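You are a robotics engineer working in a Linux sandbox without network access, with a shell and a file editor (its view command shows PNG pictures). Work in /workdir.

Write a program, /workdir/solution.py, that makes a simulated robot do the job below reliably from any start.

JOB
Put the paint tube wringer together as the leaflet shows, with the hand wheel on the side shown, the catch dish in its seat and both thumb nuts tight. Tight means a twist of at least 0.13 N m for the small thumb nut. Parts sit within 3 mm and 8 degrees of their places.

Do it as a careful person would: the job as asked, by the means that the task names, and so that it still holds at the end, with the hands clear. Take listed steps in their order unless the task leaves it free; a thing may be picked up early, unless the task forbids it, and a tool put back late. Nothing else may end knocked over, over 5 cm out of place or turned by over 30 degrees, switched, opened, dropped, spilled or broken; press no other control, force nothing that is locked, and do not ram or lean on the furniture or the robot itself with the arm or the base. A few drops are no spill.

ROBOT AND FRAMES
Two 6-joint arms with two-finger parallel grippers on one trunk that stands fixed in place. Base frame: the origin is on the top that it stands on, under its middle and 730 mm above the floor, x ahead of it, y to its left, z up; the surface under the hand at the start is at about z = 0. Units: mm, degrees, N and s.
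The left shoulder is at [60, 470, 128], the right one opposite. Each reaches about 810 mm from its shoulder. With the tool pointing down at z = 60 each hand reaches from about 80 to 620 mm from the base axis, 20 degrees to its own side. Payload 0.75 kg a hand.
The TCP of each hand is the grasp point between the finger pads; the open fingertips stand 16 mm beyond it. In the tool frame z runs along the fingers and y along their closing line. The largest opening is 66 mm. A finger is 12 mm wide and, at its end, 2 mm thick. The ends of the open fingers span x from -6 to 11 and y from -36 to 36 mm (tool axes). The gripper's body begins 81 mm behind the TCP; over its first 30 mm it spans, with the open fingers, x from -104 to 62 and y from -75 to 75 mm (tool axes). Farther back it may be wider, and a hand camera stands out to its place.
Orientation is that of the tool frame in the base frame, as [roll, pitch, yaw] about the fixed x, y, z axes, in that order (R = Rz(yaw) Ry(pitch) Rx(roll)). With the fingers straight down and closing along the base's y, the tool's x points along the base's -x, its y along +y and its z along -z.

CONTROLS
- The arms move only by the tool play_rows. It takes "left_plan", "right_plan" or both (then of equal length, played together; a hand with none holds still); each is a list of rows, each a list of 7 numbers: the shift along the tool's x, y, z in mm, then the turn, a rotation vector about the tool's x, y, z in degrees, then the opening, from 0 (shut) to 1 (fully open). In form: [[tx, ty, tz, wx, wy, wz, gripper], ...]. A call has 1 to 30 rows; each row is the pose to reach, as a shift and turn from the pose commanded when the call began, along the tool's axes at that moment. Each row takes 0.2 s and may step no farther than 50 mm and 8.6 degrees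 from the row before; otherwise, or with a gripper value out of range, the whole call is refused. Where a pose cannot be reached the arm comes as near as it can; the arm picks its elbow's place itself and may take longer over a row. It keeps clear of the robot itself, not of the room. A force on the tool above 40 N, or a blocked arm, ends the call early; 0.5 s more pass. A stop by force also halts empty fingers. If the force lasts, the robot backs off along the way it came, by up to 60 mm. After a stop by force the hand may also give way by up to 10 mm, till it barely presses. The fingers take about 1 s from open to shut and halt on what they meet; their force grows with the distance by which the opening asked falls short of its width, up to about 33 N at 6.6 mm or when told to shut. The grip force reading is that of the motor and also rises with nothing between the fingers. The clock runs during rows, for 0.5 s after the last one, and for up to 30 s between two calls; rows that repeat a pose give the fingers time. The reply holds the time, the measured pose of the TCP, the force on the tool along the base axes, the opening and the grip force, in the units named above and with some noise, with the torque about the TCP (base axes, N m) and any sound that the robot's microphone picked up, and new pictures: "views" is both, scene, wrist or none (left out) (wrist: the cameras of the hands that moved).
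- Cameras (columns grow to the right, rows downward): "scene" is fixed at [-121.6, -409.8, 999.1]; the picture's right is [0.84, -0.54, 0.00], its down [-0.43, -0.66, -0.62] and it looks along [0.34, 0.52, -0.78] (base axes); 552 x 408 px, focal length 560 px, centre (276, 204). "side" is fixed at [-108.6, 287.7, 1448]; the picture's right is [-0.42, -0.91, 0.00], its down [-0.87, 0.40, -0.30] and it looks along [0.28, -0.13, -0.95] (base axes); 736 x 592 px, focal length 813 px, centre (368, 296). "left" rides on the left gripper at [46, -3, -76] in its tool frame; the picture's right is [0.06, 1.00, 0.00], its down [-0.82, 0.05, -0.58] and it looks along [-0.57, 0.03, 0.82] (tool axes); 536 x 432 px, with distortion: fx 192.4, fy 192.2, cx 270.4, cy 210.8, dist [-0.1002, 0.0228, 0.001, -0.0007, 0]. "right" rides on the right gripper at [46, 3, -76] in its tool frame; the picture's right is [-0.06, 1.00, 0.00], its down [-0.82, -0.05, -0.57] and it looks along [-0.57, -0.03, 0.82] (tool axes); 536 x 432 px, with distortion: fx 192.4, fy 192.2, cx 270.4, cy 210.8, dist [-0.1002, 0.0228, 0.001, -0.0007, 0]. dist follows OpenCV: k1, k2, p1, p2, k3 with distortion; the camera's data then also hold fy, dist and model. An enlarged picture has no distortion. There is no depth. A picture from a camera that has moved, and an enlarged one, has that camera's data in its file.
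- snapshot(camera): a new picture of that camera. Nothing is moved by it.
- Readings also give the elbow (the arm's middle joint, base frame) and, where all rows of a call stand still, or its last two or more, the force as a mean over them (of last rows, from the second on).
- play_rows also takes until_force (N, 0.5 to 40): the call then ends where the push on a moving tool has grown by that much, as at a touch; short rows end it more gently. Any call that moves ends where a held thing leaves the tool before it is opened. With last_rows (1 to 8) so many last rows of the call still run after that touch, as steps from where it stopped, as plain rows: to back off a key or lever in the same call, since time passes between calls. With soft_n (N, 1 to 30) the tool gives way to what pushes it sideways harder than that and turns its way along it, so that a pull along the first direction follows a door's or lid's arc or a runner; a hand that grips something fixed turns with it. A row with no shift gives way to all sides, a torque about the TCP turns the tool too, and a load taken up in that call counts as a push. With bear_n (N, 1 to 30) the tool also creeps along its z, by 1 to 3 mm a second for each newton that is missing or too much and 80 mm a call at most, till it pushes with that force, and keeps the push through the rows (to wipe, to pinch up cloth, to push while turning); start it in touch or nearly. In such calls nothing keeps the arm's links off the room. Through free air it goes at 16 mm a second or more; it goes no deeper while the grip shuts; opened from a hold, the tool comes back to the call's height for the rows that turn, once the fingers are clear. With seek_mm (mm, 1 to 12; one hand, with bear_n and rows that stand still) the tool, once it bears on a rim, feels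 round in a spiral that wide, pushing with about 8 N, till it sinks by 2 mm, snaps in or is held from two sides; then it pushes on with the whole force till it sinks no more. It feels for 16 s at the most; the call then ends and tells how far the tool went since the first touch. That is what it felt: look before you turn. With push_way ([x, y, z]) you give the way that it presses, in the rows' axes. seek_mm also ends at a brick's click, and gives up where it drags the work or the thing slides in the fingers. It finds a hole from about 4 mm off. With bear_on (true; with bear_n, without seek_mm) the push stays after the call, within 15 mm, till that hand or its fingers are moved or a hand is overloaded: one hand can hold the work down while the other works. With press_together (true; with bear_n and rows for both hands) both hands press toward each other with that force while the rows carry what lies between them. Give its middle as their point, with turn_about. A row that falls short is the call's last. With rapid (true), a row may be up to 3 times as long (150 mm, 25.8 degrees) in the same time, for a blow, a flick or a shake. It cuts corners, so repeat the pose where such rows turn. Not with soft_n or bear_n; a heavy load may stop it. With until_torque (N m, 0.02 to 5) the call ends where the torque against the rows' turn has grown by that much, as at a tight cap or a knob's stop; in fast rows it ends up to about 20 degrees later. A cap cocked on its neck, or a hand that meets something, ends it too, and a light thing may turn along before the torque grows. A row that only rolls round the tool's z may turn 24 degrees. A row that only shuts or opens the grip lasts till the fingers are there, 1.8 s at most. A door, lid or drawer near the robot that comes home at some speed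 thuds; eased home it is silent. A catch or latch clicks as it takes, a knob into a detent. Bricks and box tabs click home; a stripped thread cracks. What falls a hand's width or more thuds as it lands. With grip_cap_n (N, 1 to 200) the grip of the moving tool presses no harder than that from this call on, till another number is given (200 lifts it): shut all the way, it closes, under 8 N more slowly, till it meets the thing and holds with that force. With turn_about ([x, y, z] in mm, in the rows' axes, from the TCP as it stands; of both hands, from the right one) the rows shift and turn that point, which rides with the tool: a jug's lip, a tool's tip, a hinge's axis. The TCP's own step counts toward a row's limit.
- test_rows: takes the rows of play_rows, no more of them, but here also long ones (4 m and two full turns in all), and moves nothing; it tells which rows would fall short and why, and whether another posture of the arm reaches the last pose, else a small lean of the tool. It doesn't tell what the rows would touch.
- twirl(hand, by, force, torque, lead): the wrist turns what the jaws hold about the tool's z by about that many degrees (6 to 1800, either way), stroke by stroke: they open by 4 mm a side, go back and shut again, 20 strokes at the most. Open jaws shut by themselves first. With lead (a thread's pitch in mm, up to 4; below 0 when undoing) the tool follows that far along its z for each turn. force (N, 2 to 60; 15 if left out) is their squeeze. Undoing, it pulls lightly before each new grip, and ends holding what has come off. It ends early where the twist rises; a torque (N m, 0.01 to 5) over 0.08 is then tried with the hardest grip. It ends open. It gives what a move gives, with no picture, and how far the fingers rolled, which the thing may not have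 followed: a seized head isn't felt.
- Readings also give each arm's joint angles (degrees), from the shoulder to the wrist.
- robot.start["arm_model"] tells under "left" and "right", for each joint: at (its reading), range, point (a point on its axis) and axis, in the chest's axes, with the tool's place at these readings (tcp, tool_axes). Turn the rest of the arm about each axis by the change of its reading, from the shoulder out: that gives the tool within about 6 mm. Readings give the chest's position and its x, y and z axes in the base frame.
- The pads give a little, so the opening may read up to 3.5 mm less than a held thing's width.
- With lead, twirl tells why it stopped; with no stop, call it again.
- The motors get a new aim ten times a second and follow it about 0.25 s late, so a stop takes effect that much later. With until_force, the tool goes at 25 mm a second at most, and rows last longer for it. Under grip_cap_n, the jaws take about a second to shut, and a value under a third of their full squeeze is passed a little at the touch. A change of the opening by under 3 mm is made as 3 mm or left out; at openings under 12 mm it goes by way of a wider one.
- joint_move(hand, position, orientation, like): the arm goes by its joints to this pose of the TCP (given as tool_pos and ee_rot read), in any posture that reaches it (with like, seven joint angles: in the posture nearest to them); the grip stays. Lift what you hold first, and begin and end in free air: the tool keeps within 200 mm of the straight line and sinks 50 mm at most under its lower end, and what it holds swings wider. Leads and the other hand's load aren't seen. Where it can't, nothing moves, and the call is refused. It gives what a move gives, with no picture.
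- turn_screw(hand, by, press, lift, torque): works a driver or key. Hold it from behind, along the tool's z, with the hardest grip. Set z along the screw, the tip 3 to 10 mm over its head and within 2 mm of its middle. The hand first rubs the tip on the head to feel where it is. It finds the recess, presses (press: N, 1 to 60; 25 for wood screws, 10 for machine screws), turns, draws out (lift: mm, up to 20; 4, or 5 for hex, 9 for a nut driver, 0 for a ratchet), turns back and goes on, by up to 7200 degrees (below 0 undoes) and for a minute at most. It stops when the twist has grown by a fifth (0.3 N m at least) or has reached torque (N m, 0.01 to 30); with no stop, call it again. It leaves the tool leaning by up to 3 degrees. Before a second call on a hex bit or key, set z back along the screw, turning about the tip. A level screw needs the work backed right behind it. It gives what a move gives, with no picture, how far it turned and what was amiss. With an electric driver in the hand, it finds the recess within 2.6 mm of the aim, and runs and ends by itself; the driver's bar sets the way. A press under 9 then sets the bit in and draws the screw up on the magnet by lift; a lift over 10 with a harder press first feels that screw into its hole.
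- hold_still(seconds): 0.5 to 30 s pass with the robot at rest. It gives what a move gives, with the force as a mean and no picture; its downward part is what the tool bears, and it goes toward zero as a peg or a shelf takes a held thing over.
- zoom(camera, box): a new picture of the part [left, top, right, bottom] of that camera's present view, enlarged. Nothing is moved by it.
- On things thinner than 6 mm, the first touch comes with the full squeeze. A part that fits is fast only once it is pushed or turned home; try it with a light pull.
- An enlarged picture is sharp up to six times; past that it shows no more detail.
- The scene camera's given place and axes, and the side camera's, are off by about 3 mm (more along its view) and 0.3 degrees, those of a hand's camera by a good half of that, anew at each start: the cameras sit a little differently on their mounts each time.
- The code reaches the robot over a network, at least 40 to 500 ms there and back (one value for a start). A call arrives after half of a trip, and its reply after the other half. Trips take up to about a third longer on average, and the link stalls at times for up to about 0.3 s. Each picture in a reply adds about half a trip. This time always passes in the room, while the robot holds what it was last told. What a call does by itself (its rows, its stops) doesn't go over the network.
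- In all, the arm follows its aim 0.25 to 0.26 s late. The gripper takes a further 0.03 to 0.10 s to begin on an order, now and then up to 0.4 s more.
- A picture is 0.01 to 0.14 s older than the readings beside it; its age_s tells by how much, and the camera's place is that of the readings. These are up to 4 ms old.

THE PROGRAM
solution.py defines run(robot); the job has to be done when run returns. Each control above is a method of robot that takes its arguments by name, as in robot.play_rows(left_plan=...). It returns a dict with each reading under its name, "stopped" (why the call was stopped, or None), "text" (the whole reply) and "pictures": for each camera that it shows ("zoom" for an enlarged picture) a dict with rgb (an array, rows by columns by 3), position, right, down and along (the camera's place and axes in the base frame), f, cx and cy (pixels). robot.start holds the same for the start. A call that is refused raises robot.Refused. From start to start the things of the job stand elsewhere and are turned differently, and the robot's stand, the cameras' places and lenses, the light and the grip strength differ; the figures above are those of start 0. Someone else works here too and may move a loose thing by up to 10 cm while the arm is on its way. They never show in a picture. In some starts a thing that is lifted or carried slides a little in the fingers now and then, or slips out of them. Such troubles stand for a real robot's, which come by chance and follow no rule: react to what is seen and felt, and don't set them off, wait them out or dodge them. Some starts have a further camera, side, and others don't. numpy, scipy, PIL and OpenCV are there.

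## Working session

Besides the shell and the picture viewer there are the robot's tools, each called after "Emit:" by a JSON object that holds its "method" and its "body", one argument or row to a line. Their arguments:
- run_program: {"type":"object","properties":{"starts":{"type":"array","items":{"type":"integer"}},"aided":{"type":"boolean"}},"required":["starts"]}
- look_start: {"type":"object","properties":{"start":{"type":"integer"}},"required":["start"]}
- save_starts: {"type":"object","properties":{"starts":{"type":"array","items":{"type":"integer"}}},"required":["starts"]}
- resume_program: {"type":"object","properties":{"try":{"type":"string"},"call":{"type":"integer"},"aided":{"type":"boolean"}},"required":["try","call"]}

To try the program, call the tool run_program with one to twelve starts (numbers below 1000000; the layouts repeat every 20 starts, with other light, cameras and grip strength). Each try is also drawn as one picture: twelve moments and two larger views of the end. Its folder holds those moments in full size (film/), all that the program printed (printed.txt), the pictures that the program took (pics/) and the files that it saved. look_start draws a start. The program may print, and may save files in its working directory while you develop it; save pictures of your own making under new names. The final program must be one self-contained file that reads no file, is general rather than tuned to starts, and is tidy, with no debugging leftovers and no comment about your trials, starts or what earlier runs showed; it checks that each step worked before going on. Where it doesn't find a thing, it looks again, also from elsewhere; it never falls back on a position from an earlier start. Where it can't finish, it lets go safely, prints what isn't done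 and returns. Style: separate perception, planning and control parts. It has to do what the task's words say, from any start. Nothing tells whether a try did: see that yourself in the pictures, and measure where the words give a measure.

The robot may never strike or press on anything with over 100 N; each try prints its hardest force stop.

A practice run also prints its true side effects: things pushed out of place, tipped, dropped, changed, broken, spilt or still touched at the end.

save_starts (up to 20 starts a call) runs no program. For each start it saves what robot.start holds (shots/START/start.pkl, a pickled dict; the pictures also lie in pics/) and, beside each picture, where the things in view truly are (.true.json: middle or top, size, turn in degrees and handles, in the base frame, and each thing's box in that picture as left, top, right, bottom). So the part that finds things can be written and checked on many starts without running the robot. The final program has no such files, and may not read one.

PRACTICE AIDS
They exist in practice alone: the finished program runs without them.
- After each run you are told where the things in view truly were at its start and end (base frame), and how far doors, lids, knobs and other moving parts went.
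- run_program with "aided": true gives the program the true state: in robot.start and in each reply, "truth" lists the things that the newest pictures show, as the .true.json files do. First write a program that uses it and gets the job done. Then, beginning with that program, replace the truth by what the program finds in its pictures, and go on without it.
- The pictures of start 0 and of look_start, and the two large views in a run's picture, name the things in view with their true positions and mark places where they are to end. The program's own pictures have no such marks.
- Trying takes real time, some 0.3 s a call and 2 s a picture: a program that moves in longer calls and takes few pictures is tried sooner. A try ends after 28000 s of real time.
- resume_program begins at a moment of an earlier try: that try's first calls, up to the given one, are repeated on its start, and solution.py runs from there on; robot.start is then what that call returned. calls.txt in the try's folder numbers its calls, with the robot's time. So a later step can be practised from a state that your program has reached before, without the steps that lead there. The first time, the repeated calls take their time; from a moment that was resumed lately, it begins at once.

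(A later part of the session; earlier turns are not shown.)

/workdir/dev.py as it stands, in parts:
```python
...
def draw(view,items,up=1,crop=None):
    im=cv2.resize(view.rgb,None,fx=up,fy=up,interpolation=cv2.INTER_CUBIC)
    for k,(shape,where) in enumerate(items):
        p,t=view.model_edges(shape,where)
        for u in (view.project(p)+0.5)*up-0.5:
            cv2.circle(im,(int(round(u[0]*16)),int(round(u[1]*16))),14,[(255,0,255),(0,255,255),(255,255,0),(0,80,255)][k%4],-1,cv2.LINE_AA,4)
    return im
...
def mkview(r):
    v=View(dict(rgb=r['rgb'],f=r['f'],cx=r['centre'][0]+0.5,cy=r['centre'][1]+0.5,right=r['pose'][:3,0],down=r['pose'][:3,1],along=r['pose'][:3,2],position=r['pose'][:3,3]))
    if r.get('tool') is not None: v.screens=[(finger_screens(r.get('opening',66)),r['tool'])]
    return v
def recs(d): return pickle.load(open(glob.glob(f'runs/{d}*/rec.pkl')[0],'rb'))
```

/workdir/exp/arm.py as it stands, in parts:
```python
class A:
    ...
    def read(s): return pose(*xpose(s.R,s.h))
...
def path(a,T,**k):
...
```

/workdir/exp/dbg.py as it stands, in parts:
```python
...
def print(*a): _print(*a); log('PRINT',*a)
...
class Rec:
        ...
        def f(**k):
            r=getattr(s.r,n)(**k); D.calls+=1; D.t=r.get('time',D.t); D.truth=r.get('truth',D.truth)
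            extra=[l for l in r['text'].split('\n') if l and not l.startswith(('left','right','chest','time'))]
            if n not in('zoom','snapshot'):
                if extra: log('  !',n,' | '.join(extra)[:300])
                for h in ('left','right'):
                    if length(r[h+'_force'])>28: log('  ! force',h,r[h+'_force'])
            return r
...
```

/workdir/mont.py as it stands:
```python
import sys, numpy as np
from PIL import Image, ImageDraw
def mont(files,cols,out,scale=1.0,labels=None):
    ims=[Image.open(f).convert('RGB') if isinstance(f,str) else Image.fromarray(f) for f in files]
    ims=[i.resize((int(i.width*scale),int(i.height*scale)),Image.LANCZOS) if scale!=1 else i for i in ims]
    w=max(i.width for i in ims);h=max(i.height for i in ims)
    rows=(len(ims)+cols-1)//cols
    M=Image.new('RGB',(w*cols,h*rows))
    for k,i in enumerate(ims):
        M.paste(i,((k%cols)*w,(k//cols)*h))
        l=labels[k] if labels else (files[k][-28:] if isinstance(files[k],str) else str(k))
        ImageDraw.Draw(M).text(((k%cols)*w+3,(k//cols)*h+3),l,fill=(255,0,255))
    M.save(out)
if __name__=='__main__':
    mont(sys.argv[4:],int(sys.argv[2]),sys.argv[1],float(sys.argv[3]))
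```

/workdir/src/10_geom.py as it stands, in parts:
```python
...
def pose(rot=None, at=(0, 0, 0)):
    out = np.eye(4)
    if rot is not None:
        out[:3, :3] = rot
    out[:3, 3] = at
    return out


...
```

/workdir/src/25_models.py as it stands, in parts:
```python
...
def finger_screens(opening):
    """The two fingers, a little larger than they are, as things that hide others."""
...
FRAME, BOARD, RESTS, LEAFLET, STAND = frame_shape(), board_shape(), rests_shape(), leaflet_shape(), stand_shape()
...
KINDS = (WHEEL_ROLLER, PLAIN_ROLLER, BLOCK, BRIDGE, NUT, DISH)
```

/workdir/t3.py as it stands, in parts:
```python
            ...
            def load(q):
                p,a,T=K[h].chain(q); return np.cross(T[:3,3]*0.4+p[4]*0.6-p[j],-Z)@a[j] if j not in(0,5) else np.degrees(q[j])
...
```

```bash
cd /workdir && grep -v '     \. ' runs/019_start40/log.txt | grep -v 'settle\|push\|shut' | cut -c1-170 | tail -42; tail -30 runs/019_start40/printed.txt | cut -c1-300
```

```text
 179   482 == bearing block left final=True cost 2 open 37 [380.2 488.8  38. ] [-180.   -0.  164.] -> [359.  155.2  86.2] [-180.    0. -180.] (0s/0.1)
 198   522    lower True [-0.1  0.3  0.3] [-0.1 -0.4 -0.1] (12s/9.4)
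 204   529 DONE bearing block frame [356.5 110.2  12. ] [0. 0. 0.] (47s/35.3)
 204   529 PRINT bridge bar: no grasp reaches the bridge bar
 210   540 PRINT bridge bar: no grasp reaches the bridge bar
 216   550 PRINT bridge bar: no grasp reaches the bridge bar
 227   564   leads 72 [336. 330.  12.] 4 [('nut', 209, 84), ('bridge', 509, 267), ('nut', 298, 277), ('nut', 525, 329)] 2.9s
 229   573    rec 76 thumb nut {} [209.  85.  17.] [12.] -> [206.3  87.6  19.4] [ 1. -3. -0.] 0.75 m35 0.8s
 229   573    rec 76 thumb nut {'tilted': True} [209.  85.  17.] [12.] -> [207.8  88.   18.1] [-14.   1. 110.] 0.79 m37 4.7s
 231   584    rec 77 bridge bar {} [509. 267.   3.] [ 0. 18. 38. 45.] -> [505.6 267.6   3.6] [-0. -4.  0.] 0.65 m52 0.6s
 231   584    rec 77 bridge bar {'tilted': True} [509. 267.   3.] [ 0. 18. 38. 45.] -> [502.6 263.   16.2] [  -2.  -12. -179.] 0.59 m33 3.3s
 233   592    rec 78 thumb nut {} [299. 278.  24.] [12. 32.] -> [289.2 267.7  24.8] [-177.  -90.   87.] 0.41 m-14 1.6s
 233   592    rec 78 bearing block {'tilted': True} [299. 278.  24.] [12. 32.] -> [290.  272.2  33.1] [ 90. -14.  -1.] 0.45 m-9 9.7s
 235   607    rec 79 thumb nut {} [525. 329.  14.] [ 0. 11.] -> [540.8 312.8  12.5] [-178.  -87.   88.] 0.83 m21 1.6s
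 237   612    rec 80 thumb nut {} [525. 329.  14.] [ 0. 11.] -> [522.2 316.   24.2] [ -3. -86.   4.] 0.53 m5 1.6s
 237   612    rec 80 thumb nut {'tilted': True} [525. 329.  14.] [ 0. 11.] -> [522.2 314.4  24.1] [-82. -62.  84.] 0.58 m12 9.4s
 239   628    rec 81 thumb nut {} [525. 329.  14.] [ 0. 11.] -> [532.  315.9  13.9] [ -0. -83. -71.] 0.86 m11 1.6s
 245   638   leads 82 [ 337. -110.   12.] 8 [('dish', 305, -118), ('nut', 258, 22), ('dish', 299, 100), ('nut', 371, -133), ('nut', 509, -97), ('nut', 414, -110), ('nut',
 247   645    rec 86 catch dish {} [ 305. -119.   22.] [12.] -> [ 305.4 -117.8   21.8] [ 0. -0.  2.] 0.91 m114 0.1s
 249   649    rec 87 thumb nut {} [258.  23.  17.] [12.] -> [258.4  23.1  19.2] [ 0. -1.  0.] 0.74 m34 0.8s
 249   649    rec 87 thumb nut {'tilted': True} [258.  23.  17.] [12.] -> [259.9  23.5  18.9] [ 15.  -1. -73.] 0.76 m33 4.6s
 249   649 SEARCH missing [] (88s/93.3)
 249   649 PRINT bridge bar: no grasp reaches the bridge bar
 256   670 PRINT bridge bar: no grasp reaches the bridge bar
 262   680 PRINT bridge bar: no grasp reaches the bridge bar
 273   694   leads 91 [336. 330.  12.] 4 [('nut', 208, 84), ('bridge', 508, 266), ('nut', 379, 86), ('nut', 525, 329)] 2.8s
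 275   703    rec 95 thumb nut {} [209.  85.  17.] [12.] -> [206.1  87.6  19.4] [ 1. -3. -0.] 0.73 m32 0.8s
 275   703    rec 95 thumb nut {'tilted': True} [209.  85.  17.] [12.] -> [207.3  87.3  18.7] [ -0.  12. 172.] 0.78 m35 5.0s
 277   714    rec 96 bridge bar {} [509. 267.   3.] [ 0. 18. 38. 45.] -> [505.3 265.9   3.7] [ 0. -5.  0.] 0.65 m51 0.7s
 277   714    rec 96 bridge bar {'tilted': True} [509. 267.   3.] [ 0. 18. 38. 45.] -> [502.2 262.1  18.7] [ 3. 11.  1.] 0.59 m35 3.6s
 279   722    rec 97 thumb nut {} [379.  86.  23.] [24.] -> [364.4  83.   36.6] [ -7. -90.   0.] 0.00 m-0 1.1s
 279   722    rec 97 bearing block {'tilted': True} [379.  86.  23.] [24.] -> [359.7  81.7  40.2] [87. 29. -1.] 0.52 m1 6.0s
 281   733    rec 98 thumb nut {} [379.  86.  23.] [24.] -> [366.8  98.3  32. ] [178. -80.   2.] 0.82 m29 1.0s
 287   743   leads 99 [ 337. -110.   12.] 1 [('dish', 306, -117)] 0.7s
 289   748    rec 103 catch dish {} [ 306. -118.   22.] [12.] -> [ 304.3 -119.2   21.9] [-0. -0.  0.] 0.98 m134 0.1s
 289   748 SEARCH missing [] (59s/54.2)
 289   748 PRINT bridge bar: no grasp reaches the bridge bar
 296   764 PRINT bridge bar: no grasp reaches the bridge bar
 302   774 PRINT bridge bar: no grasp reaches the bridge bar
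 302   774 PRINT Giving up: the bridge bar could not be fitted
 307   786 PRINT Not done: bridge bar, thumb nut, thumb nut, catch dish
 307   786 real 668
bridge bar: no grasp reaches the bridge bar
bridge bar: no grasp reaches the bridge bar
bridge bar: no grasp reaches the bridge bar
bridge bar: no grasp reaches the bridge bar
bridge bar: no grasp reaches the bridge bar
bridge bar: no grasp reaches the bridge bar
solution.py:1669: UserWarning: Gimbal lock detected. Setting third angle to zero since it is not possible to uniquely determine all angles.
  found = [recognise(kinds, view, point, levels, 15)]
bridge bar: no grasp reaches the bridge bar
bridge bar: no grasp reaches the bridge bar
bridge bar: no grasp reaches the bridge bar
Giving up: the bridge bar could not be fitted
Not done: bridge bar, thumb nut, thumb nut, catch dish
```

```bash
cd /workdir && grep  'stroke\|nut height\|PRINT\|DONE\|SEARCH\|real\| ! ' runs/019_start49/log.txt | cut -c1-250
```

```text
  64   173 SEARCH missing [] (68s/72.2)
  94   247 DONE hand wheel roller frame [361.4   5.5  12. ] [ 0.  0. -0.] (74s/62.5)
 129   315 DONE plain roller frame [361.4   5.5  12. ] [ 0.  0. -0.] (68s/49.1)
 137   338   ! play_rows stopped in row 10 (left hand): the held thing left the tool; the commanded pose is now the measured one
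 137   338 PRINT bearing block: the left arm stopped: stopped in row 10 (left hand): the held thing left the tool; the commanded pose is now the measured one
 151   367 SEARCH missing [] (16s/13.9)
 185   436 DONE bearing block frame [361.4   5.5  12. ] [ 0.  0. -0.] (121s/76.5)
 216   498 DONE bearing block frame [361.4   5.5  12. ] [ 0.  0. -0.] (62s/47.3)
 243   554 DONE bridge bar frame [361.4   5.5  12. ] [ 0.  0. -0.] (56s/40.6)
 273   617    nut height 5.8 right (8s/5.9)
 274   621    stroke 330.0 idle 0.12 [0.01] open 24.8 [([344.0, -41.0, 100.0], -43.0)] [([334.0, 4.0, 56.0], -91.0)] (4s/6.2)
 285   639    nut height 4.7 right (8s/6.6)
 286   643    stroke 330.0 idle 0.10 [0.02] open 24.8 [([344.0, -41.0, 99.0], -11.0)] [([334.0, 4.0, 56.0], -91.0)] (4s/6.6)
 296   659    nut height 3.8 right (6s/6.5)
 297   663    stroke 330.0 idle 0.11 [0.01] open 24.7 [([344.0, -41.0, 98.0], 21.0)] [([334.0, 4.0, 56.0], -91.0)] (4s/7.4)
 306   677    nut height 2.8 right (5s/6.3)
 307   681    stroke 330.0 idle 0.11 [0.02] open 24.3 [([344.0, -41.0, 97.0], 55.0)] [([334.0, 4.0, 56.0], -91.0)] (4s/7.3)
 319   699    nut height 1.8 right (9s/9.4)
 333   718    stroke 23.5 idle 0.11 [ 0.03 -0.01  0.05  0.03 -0.03  0.04  0.04  0.02 -0.    0.05 -0.02  0.04  0.02  0.03] open 24.3 [([343.0, -42.0, 96.0], 89.0)] [([335.0, 3.0, 56.0], -92.0)] (19s/41.5)
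 343   734    nut height 1.1 right (6s/6.9)
 357   753    stroke 23.5 idle 0.11 [ 0.   -0.04  0.04  0.05 -0.07  0.04  0.01  0.06  0.03 -0.12  0.03  0.06  0.06  0.04] open 24.1 [([343.0, -42.0, 96.0], 121.0)] [([335.0, 3.0, 56.0], -92.0)] (19s/33.6)
 368   771    nut height 0.1 right (8s/8.4)
 379   786    stroke 23.5 idle 0.10 [0.04 0.   0.09 0.05 0.04 0.05 0.01 0.04 0.04 0.43 0.21] open 24.1 [([343.0, -42.0, 95.0], -111.0)] [([335.0, 3.0, 56.0], -92.0)] (15s/25.9)
 390   803    nut height 0.0 right (8s/7.4)
 409   829    stroke 4 idle 0.11 [0.31 0.16 0.24 0.18 0.13 0.11 0.29 0.15 0.33 0.14 0.35 0.18 0.31 0.13 0.28 0.15 0.2  0.06 0.2 ] open 24.3 [([343.0, -42.0, 95.0], -116.0)] [([335.0, 3.0, 56.0], -92.0)] (26s/43.1)
 414   838 DONE thumb nut frame [362.    3.2  12. ] [ 0.  0. -2.] (284s/337.1)
 467   948    nut height 5.0 left (13s/11.4)
 468   952    stroke 330.0 idle 0.11 [0.05] open 24.3 [([344.0, -41.0, 95.0], -116.0), ([377.0, 48.0, 100.0], 97.0)] [([335.0, 4.0, 56.0], -91.0)] (4s/8.1)
 480   971    nut height 3.5 left (10s/9.0)
 481   975    stroke 330.0 idle 0.11 [0.03] open 24.1 [([345.0, -40.0, 95.0], -114.0), ([376.0, 51.0, 99.0], 127.0)] [([334.0, 5.0, 56.0], -90.0)] (4s/8.7)
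 492   992    nut height 4.4 left (8s/7.5)
 493   996    stroke 330.0 idle 0.11 [0.01] open 24.3 [([345.0, -39.0, 95.0], -113.0), ([375.0, 52.0, 98.0], 158.0)] [([334.0, 6.0, 56.0], -89.0)] (4s/7.9)
 504  1014    nut height 2.4 left (8s/7.4)
 518  1033    stroke 23.5 idle 0.11 [ 0.01  0.03  0.02  0.02 -0.01  0.03  0.07  0.05  0.03  0.04  0.04  0.05  0.04  0.03] open 24.1 [([345.0, -38.0, 95.0], -113.0), ([375.0, 53.0, 97.0], -171.0)] [([334.0, 6.0, 56.0], -89.0)] (19s/35.7)
 537  1063    nut height 2.4 left (21s/13.3)
 551  1082    stroke 23.5 idle 0.11 [-0.02  0.06  0.01  0.03  0.02  0.06  0.04  0.03  0.04  0.04  0.06  0.05  0.06  0.02] open 24.3 [([345.0, -38.0, 95.0], -113.0), ([375.0, 53.0, 96.0], -140.0)] [([334.0, 7.0, 56.0], -89.0)] (19s/39.9)
 563  1101    nut height 1.3 left (9s/8.3)
 577  1120    stroke 23.5 idle 0.11 [ 0.03  0.03  0.04  0.01  0.01  0.03  0.07  0.05  0.01 -0.   -0.02  0.04  0.02  0.03] open 24.3 [([346.0, -38.0, 95.0], -112.0), ([375.0, 53.0, 96.0], -109.0)] [([334.0, 7.0, 56.0], -88.0)] (19s/41.4)
 591  1142    nut height 0.5 left (13s/9.7)
 601  1156    stroke 23.5 idle 0.11 [ 0.01  0.03  0.03  0.07  0.04  0.03 -0.01  0.02  0.27  0.13] open 24.3 [([346.0, -37.0, 95.0], -112.0), ([374.0, 54.0, 95.0], 39.0)] [([334.0, 7.0, 56.0], -88.0)] (14s/27.7)
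 613  1174    nut height 0.1 left (10s/8.2)
 619  1182    stroke 4 idle 0.11 [0.33 0.16 0.37 0.13 0.4  0.21] open 24.5 [([346.0, -37.0, 95.0], -112.0), ([374.0, 54.0, 95.0], 31.0)] [([334.0, 7.0, 56.0], -88.0)] (8s/16.2)
 624  1191 DONE thumb nut frame [361.9   7.3  12. ] [0. 0. 1.] (353s/408.0)
 657  1252 DONE catch dish frame [360.6   9.6  12. ] [0. 0. 2.] (61s/51.9)
 658  1259 PRINT The wringer is together and both nuts are tight.
 658  1259 real 1205
```

View /workdir/runs/019_start41/film.png

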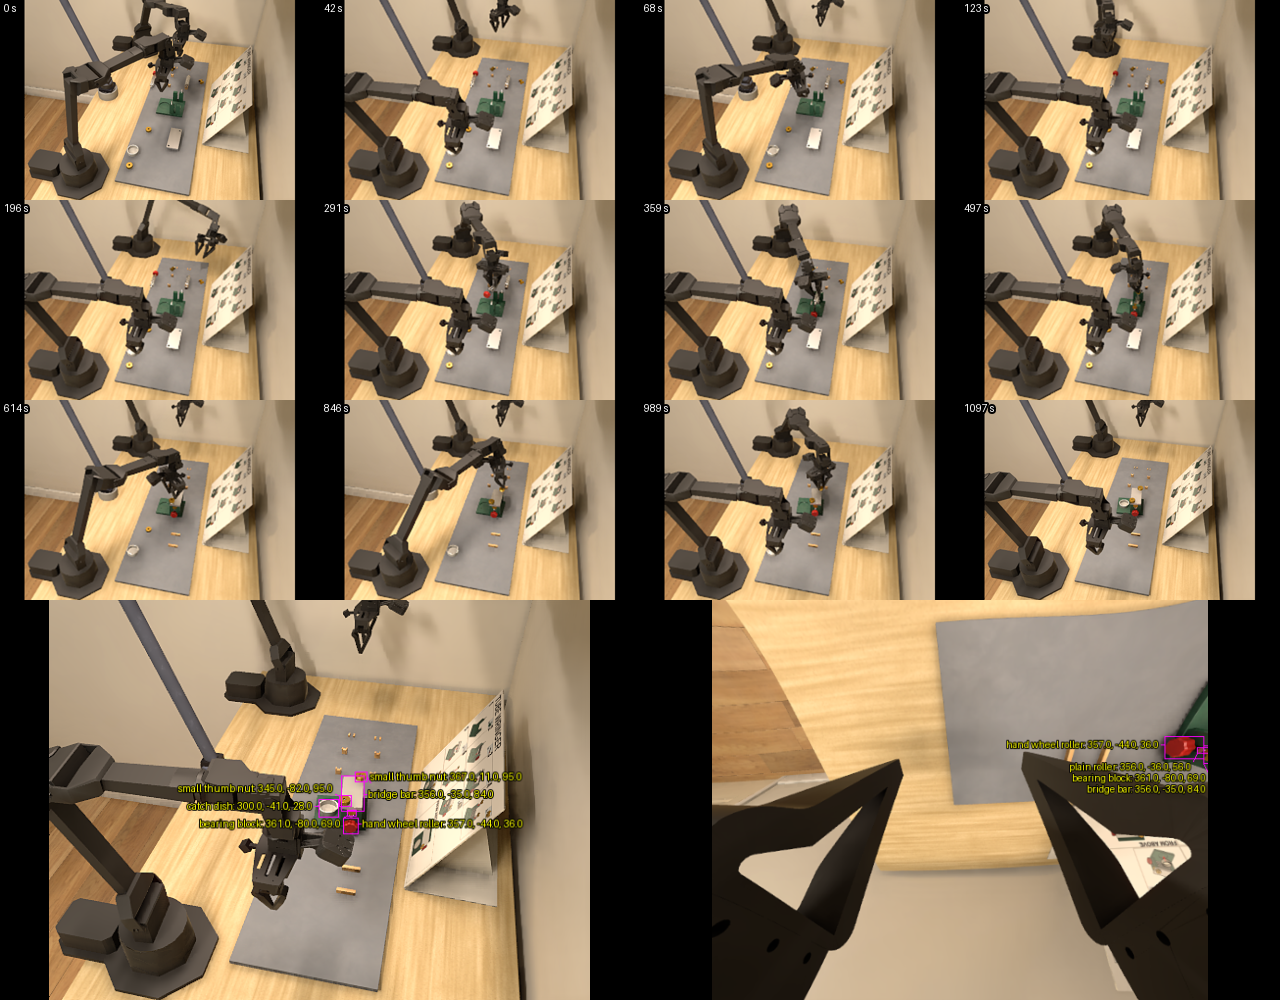

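```bash
cd /workdir && grep -n 'leads\|rec \|CAL\|LEAF' runs/019_start40/log.txt | head -24 | cut -c1-260; ls runs/019_start40/ runs/019_start40/pics | head -30; cat dev.py
```

```text
11:  18    40 CAL left 6 [ 0.1 -0.1  0.1 -1.2 -0.7 -1.5 -0.2 -0.1 -0.  -0.  -0.4  1.  -0.   0.   0.3 -0.1 -0.5  0.2 -0.1  0.2 -0.4 -0.1] frame [356.5 110.2  12. ] [0. 0. 0.] (35s/18.2)
19:  34    87 CAL right 6 [ 0.1  0.1 -0.  -0.1  0.8 -0.7 -0.4  0.1 -0.   0.1  0.4  0.5 -0.3 -0.1 -0.1 -0.  -0.4 -0.1 -0.  -0.4 -1.  -0.1] frame [356.5 110.2  12. ] [0. 0. 0.] (48s/25.2)
24:  37    97 LEAFLET True ['[511.1 109.9   0. ] [ 0.  0. -1.]'] (10s/5.5)
25:  42   102   leads 18 [336. 330.  12.] 21 [('wheel', 233, 356), ('plain', 241, 359), ('block', 375, 491), ('block', 223, 270), ('nut', 234, 353), ('nut', 218, 349), ('nut', 207, 84), ('plain', 385, 315), ('bridge', 533, 267)] 21.2s
26:  44   119    rec 22 hand wheel roller {} [234. 357.  19.] [12.] -> [235.9 357.4  21.8] [  1.   1. -74.] 0.84 m285 0.4s
27:  46   123    rec 23 bearing block {} [375. 492.  23.] [12.] -> [377.8 489.5  24.1] [  0.  -0. 164.] 0.92 m81 0.7s
28:  48   128    rec 24 bearing block {} [224. 271.  24.] [12.] -> [223.4 271.8  22.2] [ -0.  -0. 120.] 0.95 m76 0.8s
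29:  50   133    rec 25 thumb nut {} [208.  85.  16.] [12.] -> [206.3  87.5  18.6] [ 0. -1. -2.] 0.72 m30 0.8s
30:  50   133    rec 25 thumb nut {'tilted': True} [208.  85.  16.] [12.] -> [207.6  87.9  18.9] [  -1.   15. -164.] 0.76 m34 6.8s
31:  52   143    rec 26 plain roller {} [385. 316.  30.] [12.] -> [383.9 314.9  31.1] [1. 4. 0.] 0.88 m96 0.8s
32:  54   147    rec 27 bridge bar {} [534. 267.   4.] [ 0. 10. 36. 62.] -> [535.6 255.3  31.5] [ 7. -6.  0.] 0.81 m93 0.7s
33:  56   151    rec 28 bearing block {} [525. 329.  13.] [0.] -> [539.2 317.2  10.5] [  1. -87.  89.] 0.46 m-4 0.9s
34:  56   151    rec 28 bearing block {'tilted': True} [525. 329.  13.] [0.] -> [524.9 317.1  12.4] [ 93. -26.  -2.] 0.53 m4 6.4s
35:  58   161    rec 29 thumb nut {} [525. 329.  13.] [0.] -> [521.2 310.4  13.1] [ -3. -87.   4.] 0.67 m18 0.8s
36:  58   161    rec 29 bearing block {'tilted': True} [525. 329.  13.] [0.] -> [524.7 310.8   9.5] [  3. -28.  89.] 0.80 m23 4.5s
37:  60   171    rec 30 thumb nut {} [525. 329.  13.] [0.] -> [525.4 315.3  13.9] [ -1. -82. -70.] 0.64 m6 0.8s
38:  60   171    rec 30 bearing block {'tilted': True} [525. 329.  13.] [0.] -> [534.6 315.8  15.9] [  78.  -27. -154.] 0.80 m41 4.6s
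39:  62   180    rec 31 bearing block {} [298. 279.  26.] [12. 32.] -> [295.3 264.9  22.7] [ 90.  -1. -90.] 0.37 m-17 1.7s
40:  62   180    rec 31 bearing block {'tilted': True} [298. 279.  26.] [12. 32.] -> [292.8 268.6  21.1] [  94.   14. -180.] 0.40 m-12 10.7s
41:  64   196    rec 32 bearing block {} [534. 312.  11.] [ 0. 22. 35. 41.] -> [523.8 309.6   9.3] [-8.  1. 90.] 0.68 m14 2.9s
42:  64   196    rec 32 bearing block {'tilted': True} [534. 312.  11.] [ 0. 22. 35. 41.] -> [531.1 304.4  14.5] [ 81. -61.  -4.] 0.84 m8 19.3s
43:  66   220    rec 33 bearing block {} [534. 312.  11.] [ 0. 22. 35. 41.] -> [522.6 308.5  11.7] [ 84.   0. -90.] 0.69 m24 3.2s
44:  66   220    rec 33 thumb nut {'tilted': True} [534. 312.  11.] [ 0. 22. 35. 41.] -> [520.1 308.7  13.7] [-77. -61.  79.] 0.71 m21 19.5s
45:  68   246    rec 34 bearing block {} [534. 312.  11.] [ 0. 22. 35. 41.] -> [530.7 313.6   9.7] [-180.    0.   24.] 0.77 m7 3.3s
runs/019_start40/:
calls.txt
film
film.png
log.txt
pics
printed.txt
rec.pkl
solution.py

runs/019_start40/pics:
000_left.json
000_left.png
000_right.json
000_right.png
000_scene.json
000_scene.png
000_side.json
000_side.png
001_zoom.json
001_zoom.png
002_zoom.json
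002_zoom.png
005_zoom.json
005_zoom.png
008_zoom.json
008_zoom.png
010_zoom.json
010_zoom.png
013_zoom.json
import glob, pickle, sys, time, json, os
_src=''
for _f in sorted(glob.glob('/workdir/src/*.py')):
    exec(compile(open(_f).read(),_f,'exec'))
from mont import mont
np.set_printoptions(precision=2,suppress=True,linewidth=170)
def draw(view,items,up=1,crop=None):
    im=cv2.resize(view.rgb,None,fx=up,fy=up,interpolation=cv2.INTER_CUBIC)
    for k,(shape,where) in enumerate(items):
        p,t=view.model_edges(shape,where)
        for u in (view.project(p)+0.5)*up-0.5:
            cv2.circle(im,(int(round(u[0]*16)),int(round(u[1]*16))),14,[(255,0,255),(0,255,255),(255,255,0),(0,80,255)][k%4],-1,cv2.LINE_AA,4)
    return im
def show(p):
    return f"{p[:3,3].round(2)} {Rotation.from_matrix(p[:3,:3]).as_euler('xyz',degrees=True).round(2)}"
def tw(t): return f"{t[:3].round(2)} {np.degrees(t[3:]).round(2)}"
def bundle(make,dims,obs,free,iters=6,reach=5,sig=spread(5,5)):
    """obs: list of [view,pose]; fits dims and poses"""
    for it in range(iters):
        sh=make(**dims); alts=[make(**{**dims,k:dims[k]+1e-4}) for k in free]
        n=len(free); N=n+6*len(obs); H=np.zeros((N,N)); g=np.zeros(N); H[:n,:n]+=np.eye(n)*3
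        res=[]
        for i,o in enumerate(obs):
            v,w=o[:2]
            eye=carry(inverse(w),v.eye); rows=sh.edges(eye)
            m=EdgeMatch(v,sh,w,reach)
            idx=np.argmin(np.linalg.norm(m.points[:,None]-rows[None,:,:3],axis=2),axis=1)
            J,r,wt=m.equations(w,max(1.0,reach*0.5*(1-it/(iters-1.5))))
            D=np.stack([np.sum(((a.edges(eye)[idx,:3]-rows[idx,:3])/1e-4@w[:3,:3].T)*J[:,:3],1) if len(a.edges(eye))==len(rows) else 0*r for a in alts],1)
            A=np.zeros((len(r),N)); A[:,:n]=D; A[:,n+6*i:n+6*i+6]=J
            H+=A.T@(A*wt[:,None]); g+=A.T@(wt*r); H[n+6*i:n+6*i+6,n+6*i:n+6*i+6]+=np.diag(1/(o[2] if len(o)>2 else sig)**2)
            res.append(m.confirmed(w).mean())
        d=np.linalg.solve(H,g)
        for k,x in zip(free,d): dims[k]+=x
        for i,o in enumerate(obs): o[1]=nudged(o[1],d[n+6*i:n+6*i+6])
    sd=np.sqrt(np.diag(np.linalg.inv(H)))[:n]
    print(' '.join(f'{k}={dims[k]:.2f}({s:.2f})' for k,s in zip(free,sd)),np.array(res))
def mkview(r):
    v=View(dict(rgb=r['rgb'],f=r['f'],cx=r['centre'][0]+0.5,cy=r['centre'][1]+0.5,right=r['pose'][:3,0],down=r['pose'][:3,1],along=r['pose'][:3,2],position=r['pose'][:3,3]))
    if r.get('tool') is not None: v.screens=[(finger_screens(r.get('opening',66)),r['tool'])]
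    return v
def recs(d): return pickle.load(open(glob.glob(f'runs/{d}*/rec.pkl')[0],'rb'))
```

```bash
cd /workdir && cat >> dev.py <<'E'
SHAPES={k.name.split()[-2 if 'roller' in k.name or 'bar' in k.name else -1]:k.shape for k in KINDS}; SHAPES.update(frame=FRAME,leaflet=LEAFLET,rests=RESTS,stand=STAND)
KIND={k.name.split()[-2 if 'roller' in k.name or 'bar' in k.name else -1]:k for k in KINDS}
import functools
@functools.lru_cache(64)
def runrecs(d): return {r['n']:r for r in recs(d)}
def getview(d,n):
    r=runrecs(d)[n]; f=glob.glob(f'runs/{d}*/pics/{r["call"]:03d}_zoom.png')[0]
    v=mkview(dict(r,rgb=cv2.imread(f)[...,::-1])); v.screens=[(SHAPES[s],w) for s,w in r['screens'] if s]+v.screens; v.rec=r
    if r['tag']=='sight_held': v.screens=[(finger_screens(r['opening']),pose())]
    return v
def pic(d,ns,cols=3,out='v/a.png',scale=0.8,which=-1):
    ims=[]
    for n in ns:
        v=getview(d,n); fs=[f for f in v.rec['fits'] if f[0]]
        fs=[max(fs,key=lambda f:f[3]) if which is None else fs[which]] if fs else []
        ims.append(draw(v,[(SHAPES[f[0]],f[2]) for f in fs]))
    mont(ims,cols,out,scale,[str(n) for n in ns])
E
cat mont.py; cat > pic.py <<'E'
from dev import *
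pic(sys.argv[1],[int(x) for x in sys.argv[2:]],cols=min(3,len(sys.argv)-2),scale=0.7)
E
grep -n 'PRINT' runs/019_start46/log.txt | head -3; awk '/PRINT/{exit} {print}' runs/019_start46/log.txt | tail -24 | cut -c1-200; grep -A28 -m1 PRINT runs/019_start46/log.txt | cut -c1-200
```

```text
import sys, numpy as np
from PIL import Image, ImageDraw
def mont(files,cols,out,scale=1.0,labels=None):
    ims=[Image.open(f).convert('RGB') if isinstance(f,str) else Image.fromarray(f) for f in files]
    ims=[i.resize((int(i.width*scale),int(i.height*scale)),Image.LANCZOS) if scale!=1 else i for i in ims]
    w=max(i.width for i in ims);h=max(i.height for i in ims)
    rows=(len(ims)+cols-1)//cols
    M=Image.new('RGB',(w*cols,h*rows))
    for k,i in enumerate(ims):
        M.paste(i,((k%cols)*w,(k//cols)*h))
        l=labels[k] if labels else (files[k][-28:] if isinstance(files[k],str) else str(k))
        ImageDraw.Draw(M).text(((k%cols)*w+3,(k//cols)*h+3),l,fill=(255,0,255))
    M.save(out)
if __name__=='__main__':
    mont(sys.argv[4:],int(sys.argv[2]),sys.argv[1],float(sys.argv[3]))
255: 416   671 PRINT thumb nut: the frame is not where it was
331: 523  1107 PRINT thumb nut: it does not lie still
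344: 537  1139 PRINT thumb nut: it does not lie still
 375   602      . 91 sight_built nut [-0.1  0.1 -0.7] [-0.4 -0.4  0. ] 0.74 n131
 376   604     settle [ 0.3 -0.2 -0.4] [-0.1  0.1  0.1] elbow 42 (2s/0.7)
 377   605     shut 24.4 (1s/2.0)
 378   606    nut height 0.0 left (4s/5.5)
 384   612    stroke 4 idle 0.12 [0.2  0.28 0.16 0.26 0.38 0.19] open 24.4 [([344.0, 10.0, 95.0], -66.0)] [([334.0, 55.0, 56.0], -90.0)] (6s/12.8)
 389   620 DONE thumb nut frame [361.1  54.5  12. ] [ 0.  0. -0.] (246s/266.0)
 389   620 == thumb nut right final=True cost 54 open 34 [ 453.3 -172.    32.6] [-179.   28.  -10.] -> [374.3  94.4 115.6] [-180.   30. -120.] (0s/0.3)
 393   633      . 92 sight_loose nut [-1.7  0.5 -3.1] [0.3 2.  0. ] 0.75 n134
 395   637     settle [ 0.7 -0.4  0.7] [ 0.  -0.  -0.1] elbow 39 (0s/0.0)
 396   639     settle [ 0.1 -0.5  0.9] [ 0.1  0.1 -0.1] elbow 40 (0s/0.0)
 397   640     shut 24.4 (1s/1.7)
 399   643      . 93 sight_held nut [-0.7  0.3  1.6] [-0.5 -0.7  0.3] 0.83 n94
 399   643      . 93 sight_held nut [-0.7  0.3  1.6] [-0.5 -0.7  0.3] 0.83 n94
 401   648      . 94 sight_held nut [-0.  -0.   0.1] [ 0. -0. -0.] 0.83 n94
 401   648      . 94 sight_held nut [-0.  -0.   0.1] [ 0. -0. -0.] 0.84 n94
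 402   648      . 95 sight_frame frame [-0.3 -1.4 -1.2] [-0.  -0.1 -0.2] 0.86 n82
 402   648      . 95 sight_frame frame [-0.7 -1.9 -0.7] [-0.1 -0.1 -0.5] 0.88 n82
 402   648      . 95 sight_frame frame [ 0. -0. -0.] [-0.  -0.1 -0.1] 0.88 n83
 410   662     settle [-0.2 -0.4  0.2] [-0.1 -0.   0. ] elbow 39 (10s/9.5)
 411   664     push [0.8 2.4 1.2] [ 0.5 -0.4  0. ]
 411   664    lower True [0.8 2.4 5.7] [ 0.5 -0.4  0. ] (16s/15.5)
 416   671      . 96 sight_frame frame [ 2.  -0.4 -0.1] [ 0.   0.  -0.5] 0.93 n22
 416   671      . 96 sight_frame frame [ 2.7 -0.1  0. ] [ 0.  -0.  -0.1] 0.94 n16
 416   671      . 96 sight_frame frame [-2.3  0.3 -0.1] [-0.  -0.1  0.3] 0.78 n61
 416   671 PRINT thumb nut: the frame is not where it was
 423   686      . 97 sight_frame frame [-0.6  0.6  0.4] [ 0.  -0.1 -0.2] 0.79 n273
 423   686      . 97 sight_frame frame [-0.6  0.6  0.4] [-0.  -0.1 -0.2] 0.80 n273
 423   686      . 97 sight_frame frame [0.  0.  0.2] [ 0. -0.  0.] 0.80 n271
 428   690   leads 98 [378. 101.  12.] 4 [('nut', 309, 115), ('nut', 498, 106), ('nut', 463, 90), ('nut', 343, 100)] 2.1s
 430   695    rec 102 thumb nut {} [309. 116.  21.] [12. 24.] -> [294.8 101.7  24.6] [-174.  -88.   84.] 0.54 m6 2.0s
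 430   695    rec 102 bearing block {'tilted': True} [309. 116.  21.] [12. 24.] -> [298.3 100.3  21.9] [ -2. -62.   2.] 0.71 m16 11.0s
 432   712    rec 103 bearing block {} [309. 116.  21.] [12. 24.] -> [317.3 100.8  21.7] [-0. -0. -0.] 0.21 m-55 1.9s
 432   712    rec 103 thumb nut {'tilted': True} [309. 116.  21.] [12. 24.] -> [295.6 123.   37.7] [174. -63.  96.] 0.61 m18 11.4s
 434   728    rec 104 thumb nut {} [309. 116.  21.] [12. 24.] -> [322.9 101.8  24.2] [  4. -89.  87.] 0.24 m-31 2.0s
 434   728    rec 104 thumb nut {'tilted': True} [309. 116.  21.] [12. 24.] -> [323.  101.9  23.6] [ -9. -72. -80.] 0.59 m13 10.9s
 436   744    rec 105 bearing block {} [499. 106.  14.] [0.] -> [492.   91.6   7.8] [-9. -0. 90.] 0.27 m-37 1.0s
 436   744    rec 105 thumb nut {'tilted': True} [499. 106.  14.] [0.] -> [501.8 130.9  44.4] [-175.  -72.  176.] 0.56 m9 5.7s
 438   754    rec 106 thumb nut {} [499. 106.  14.] [0.] -> [487.8  96.   12.5] [-177.  -87.  176.] 0.52 m3 1.0s
 438   754    rec 106 thumb nut {'tilted': True} [499. 106.  14.] [0.] -> [487.8  98.   12.4] [-96. -62.  95.] 0.53 m4 5.4s
 440   763    rec 107 bearing block {} [499. 106.  14.] [0.] -> [492.3 100.2   9.7] [ 95.   0. -90.] 0.37 m-18 1.1s
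 440   763    rec 107 thumb nut {'tilted': True} [499. 106.  14.] [0.] -> [495.7 109.   49.2] [-180.  -67. -180.] 0.55 m7 5.7s
 442   772    rec 108 bearing block {} [463.  90.  26.] [12.] -> [477.4  95.6  23.1] [86.  0. 90.] 0.21 m-55 1.0s
 442   772    rec 108 thumb nut {'tilted': True} [463.  90.  26.] [12.] -> [479.2  74.4  27.1] [ 57. -58. 119.] 0.40 m-14 5.8s
 444   782    rec 109 bearing block {} [344. 100.  26.] [24. 88.] -> [356.2 103.5  34.4] [88. -2. 88.] 0.70 m8 2.0s
 444   782    rec 109 bearing block {'tilted': True} [344. 100.  26.] [24. 88.] -> [345.4  97.1  53.9] [-82. -75.  -9.] 0.72 m24 11.8s
 446   799    rec 110 bearing block {} [344. 100.  26.] [24. 88.] -> [342.2  92.5  33.8] [ -1. -90. -21.] 0.93 m41 2.0s
 451   804   leads 111 [342. 275.  12.] 0 [] 2.2s
 456   810   leads 115 [150. 220.  12.] 0 [] 2.1s
 462   820   leads 119 [ 340. -165.   12.] 0 [] 2.0s
 468   830   leads 123 [480. 400.  12.] 2 [('nut', 517, 189), ('nut', 393, 313)] 1.8s
 470   836    rec 127 bearing block {} [518. 190.  17.] [ 0.  9. 14.] -> [533.6 185.9   9.7] [-0.  1. 78.] 0.53 m2 2.5s
 470   836    rec 127 thumb nut {'tilted': True} [518. 190.  17.] [ 0.  9. 14.] -> [521.4 195.3  36.8] [-180.  -72. -180.] 0.61 m16 15.3s
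 472   857    rec 128 bearing block {} [518. 190.  17.] [ 0.  9. 14.] -> [526.1 178.   10.1] [-11. -90.  11.] 0.68 m30 2.5s
```

```bash
cd /workdir && python3 pic.py 019_start46 92 94 95 96 97 110
```

```text
Traceback (most recent call last):
  File "/workdir/pic.py", line 2, in <module>
    pic(sys.argv[1],[int(x) for x in sys.argv[2:]],cols=min(3,len(sys.argv)-2),scale=0.7)
    ~~~^^^^^^^^^^^^^^^^^^^^^^^^^^^^^^^^^^^^^^^^^^^^^^^^^^^^^^^^^^^^^^^^^^^^^^^^^^^^^^^^^^
  File "/workdir/dev.py", line 56, in pic
    v=getview(d,n); fs=[f for f in v.rec['fits'] if f[0]]
  File "/workdir/dev.py", line 49, in getview
    r=runrecs(d)[n]; f=glob.glob(f'runs/{d}*/pics/{r["call"]:03d}_zoom.png')[0]
                       ~~~~~~~~~~~~~~~~~~~~~~~~~~~~~~~~~~~~~~~~~~~~~~~~~~~~~^^^
IndexError: list index out of range
```

View /workdir/v/a.png

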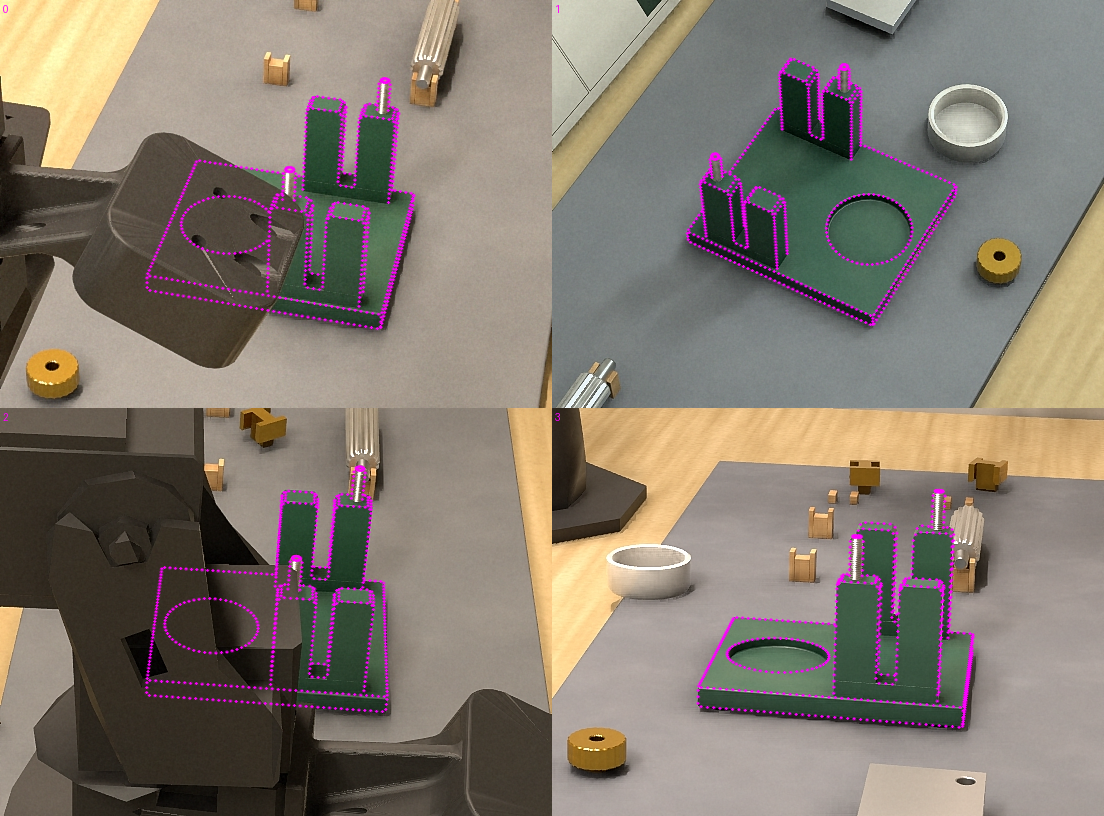

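```bash
cd /workdir && ls runs/019_start46/pics/*zoom.png | wc -l; ls runs/019_start46/pics/*zoom.png | tail -5; python3 -c "
from dev import *
r=recs('019_start46'); print(len(r),[x['call'] for x in r][:20],[x['call'] for x in r][-5:])"; ls runs/019_start46/pics/*zoom.png | head -20 | xargs -n1 basename | tr '\n' ' '; head -8 runs/019_start46/calls.txt | cut -c1-150; du -sh runs; df -h /workdir | tail -1
```

```text
244
runs/019_start46/pics/748_zoom.png
runs/019_start46/pics/749_zoom.png
runs/019_start46/pics/751_zoom.png
runs/019_start46/pics/758_zoom.png
runs/019_start46/pics/764_zoom.png
244 [1, 2, 3, 4, 5, 6, 9, 10, 11, 13, 15, 17, 19, 21, 24, 25, 29, 31, 33, 35] [687, 688, 690, 697, 703]
001_zoom.png 002_zoom.png 003_zoom.png 004_zoom.png 005_zoom.png 006_zoom.png 010_zoom.png 011_zoom.png 012_zoom.png 015_zoom.png 017_zoom.png 020_zoom.png 022_zoom.png 025_zoom.png 030_zoom.png 031_zoom.png 037_zoom.png 040_zoom.png 043_zoom.png 045_zoom.png 1 0.1 s zoom
2 0.3 s zoom
3 0.8 s zoom
4 1.3 s zoom
5 1.5 s zoom
6 1.9 s zoom
7 4.2 s joint_move
8 6.1 s joint_move
927M	runs
/dev/vda        252G  2.4G   79G   3% /
```

```bash
cd /workdir && python3 - <<'E'
s=open('dev.py').read()
s=s.replace("""f=glob.glob(f'runs/{d}*/pics/{r["call"]:03d}_zoom.png')[0]""","""f=sorted(glob.glob(f'runs/{d}*/pics/*_zoom.png'),key=lambda p:int(os.path.basename(p).split('_')[0]))[n-1]""")
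open('dev.py','w').write(s)
E
python3 pic.py 019_start46 92 94 95 96 97 110; wc -l runs/019_start46/calls.txt; sed -n 6,14p runs/019_start46/calls.txt
```

```text
708 runs/019_start46/calls.txt
6 1.9 s zoom
7 4.2 s joint_move
8 6.1 s joint_move
9 6.2 s zoom
10 6.4 s zoom
11 6.8 s zoom
12 11.1 s play_rows
13 11.2 s zoom
14 15.0 s play_rows
```

View /workdir/v/a.png

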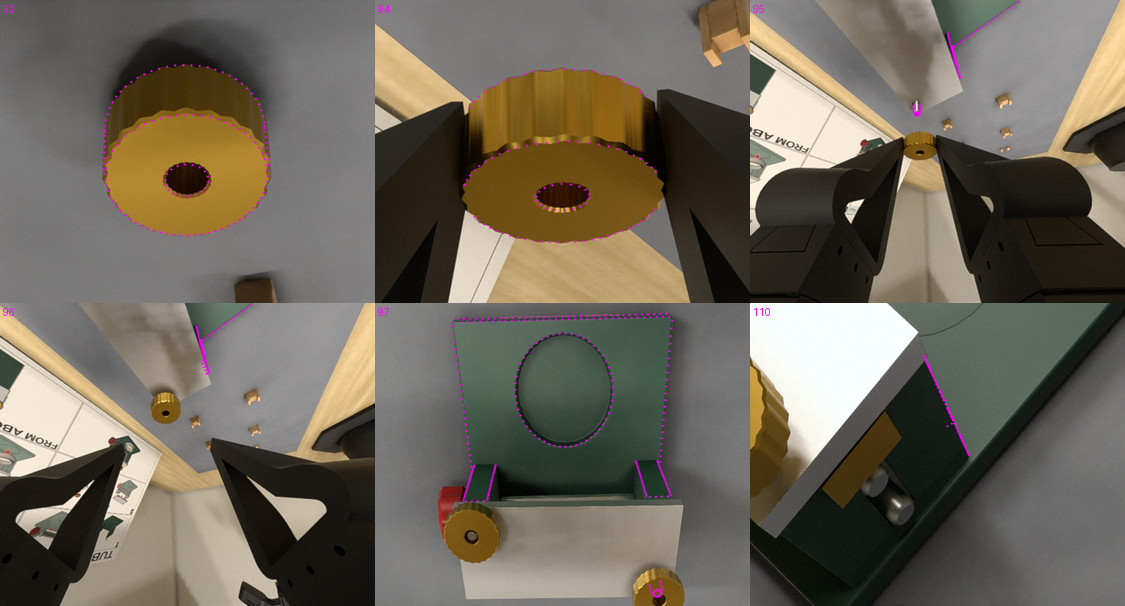

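```bash
cd /workdir && ls runs/019_start41/film/ && python3 mont.py v/a.png 2 1.3 start0/pics/000_scene.png $(ls runs/019_start41/film/* | tail -2 | head -1); python3 - <<'E'
import json
print(json.dumps(json.load(open('shots/1/pics/000_scene.true.json')))[:1800])
E
```

```text
00_0s.png
01_42s.png
02_68s.png
03_123s.png
04_196s.png
05_291s.png
06_359s.png
07_497s.png
08_614s.png
09_846s.png
10_989s.png
11_1097s.png
{"time_s": 0.0, "things": [{"name": "hand wheel roller", "centre": [205.0, 138.0, 25.0], "size": [124.0, 32.0, 32.0], "yaw": 91.0, "tilt": 4, "foot_top_z": [5.0, 45.0], "box": [281, 136, 312, 174]}, {"name": "plain roller", "centre": [384.0, 160.0, 30.0], "size": [106.0, 20.0, 20.0], "yaw": -90.0, "tilt": 10, "foot_top_z": [18.0, 41.0], "box": [360, 160, 380, 190]}, {"name": "bearing block", "centre": [455.0, 177.0, 22.0], "size": [21.0, 20.0, 19.0], "yaw": 121.0, "tilt": 0, "foot_top_z": [12.0, 31.0], "box": [397, 177, 409, 188]}, {"name": "bearing block", "centre": [286.0, 261.0, 22.0], "size": [21.0, 20.0, 19.0], "yaw": -119.0, "tilt": 0, "foot_top_z": [12.0, 31.0], "box": [341, 133, 354, 144]}, {"name": "bridge bar", "centre": [385.0, -240.0, 26.0], "size": [110.0, 48.0, 8.0], "yaw": -90.0, "tilt": 0, "foot_top_z": [22.0, 30.0], "box": [256, 281, 311, 343]}, {"name": "catch dish", "centre": [231.0, -336.0, 21.0], "size": [48.0, 48.0, 18.0], "yaw": -171.0, "tilt": 0, "foot_top_z": [12.0, 30.0], "box": [164, 301, 193, 330]}, {"name": "small thumb nut", "centre": [265.0, -209.0, 19.0], "size": [26.0, 26.0, 14.0], "yaw": -23.0, "tilt": 0, "foot_top_z": [12.0, 26.0], "box": [229, 265, 243, 279]}, {"name": "small thumb nut", "centre": [238.0, -407.0, 19.0], "size": [26.0, 26.0, 14.0], "yaw": -161.0, "tilt": 0, "foot_top_z": [12.0, 26.0], "box": [146, 342, 164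, 360]}, {"name": "wringer frame", "centre": [334.0, -45.0, 56.0], "size": [106.0, 124.0, 88.0], "yaw": -90.0, "tilt": 0, "foot_top_z": [12.0, 100.0], "box": [269, 193, 347, 260]}, {"name": "tube wringer board", "centre": [340.0, -45.0, 15.0], "size": [860.0, 280.0, 30.0], "yaw": -90.0, "tilt": 0, "foot_top_z": [0.0, 30.0], "box": [110, 114, 439, 408]}, {"name": "tube wringer leaflet", "centre": [603.0, -21.0, 133.0],
```

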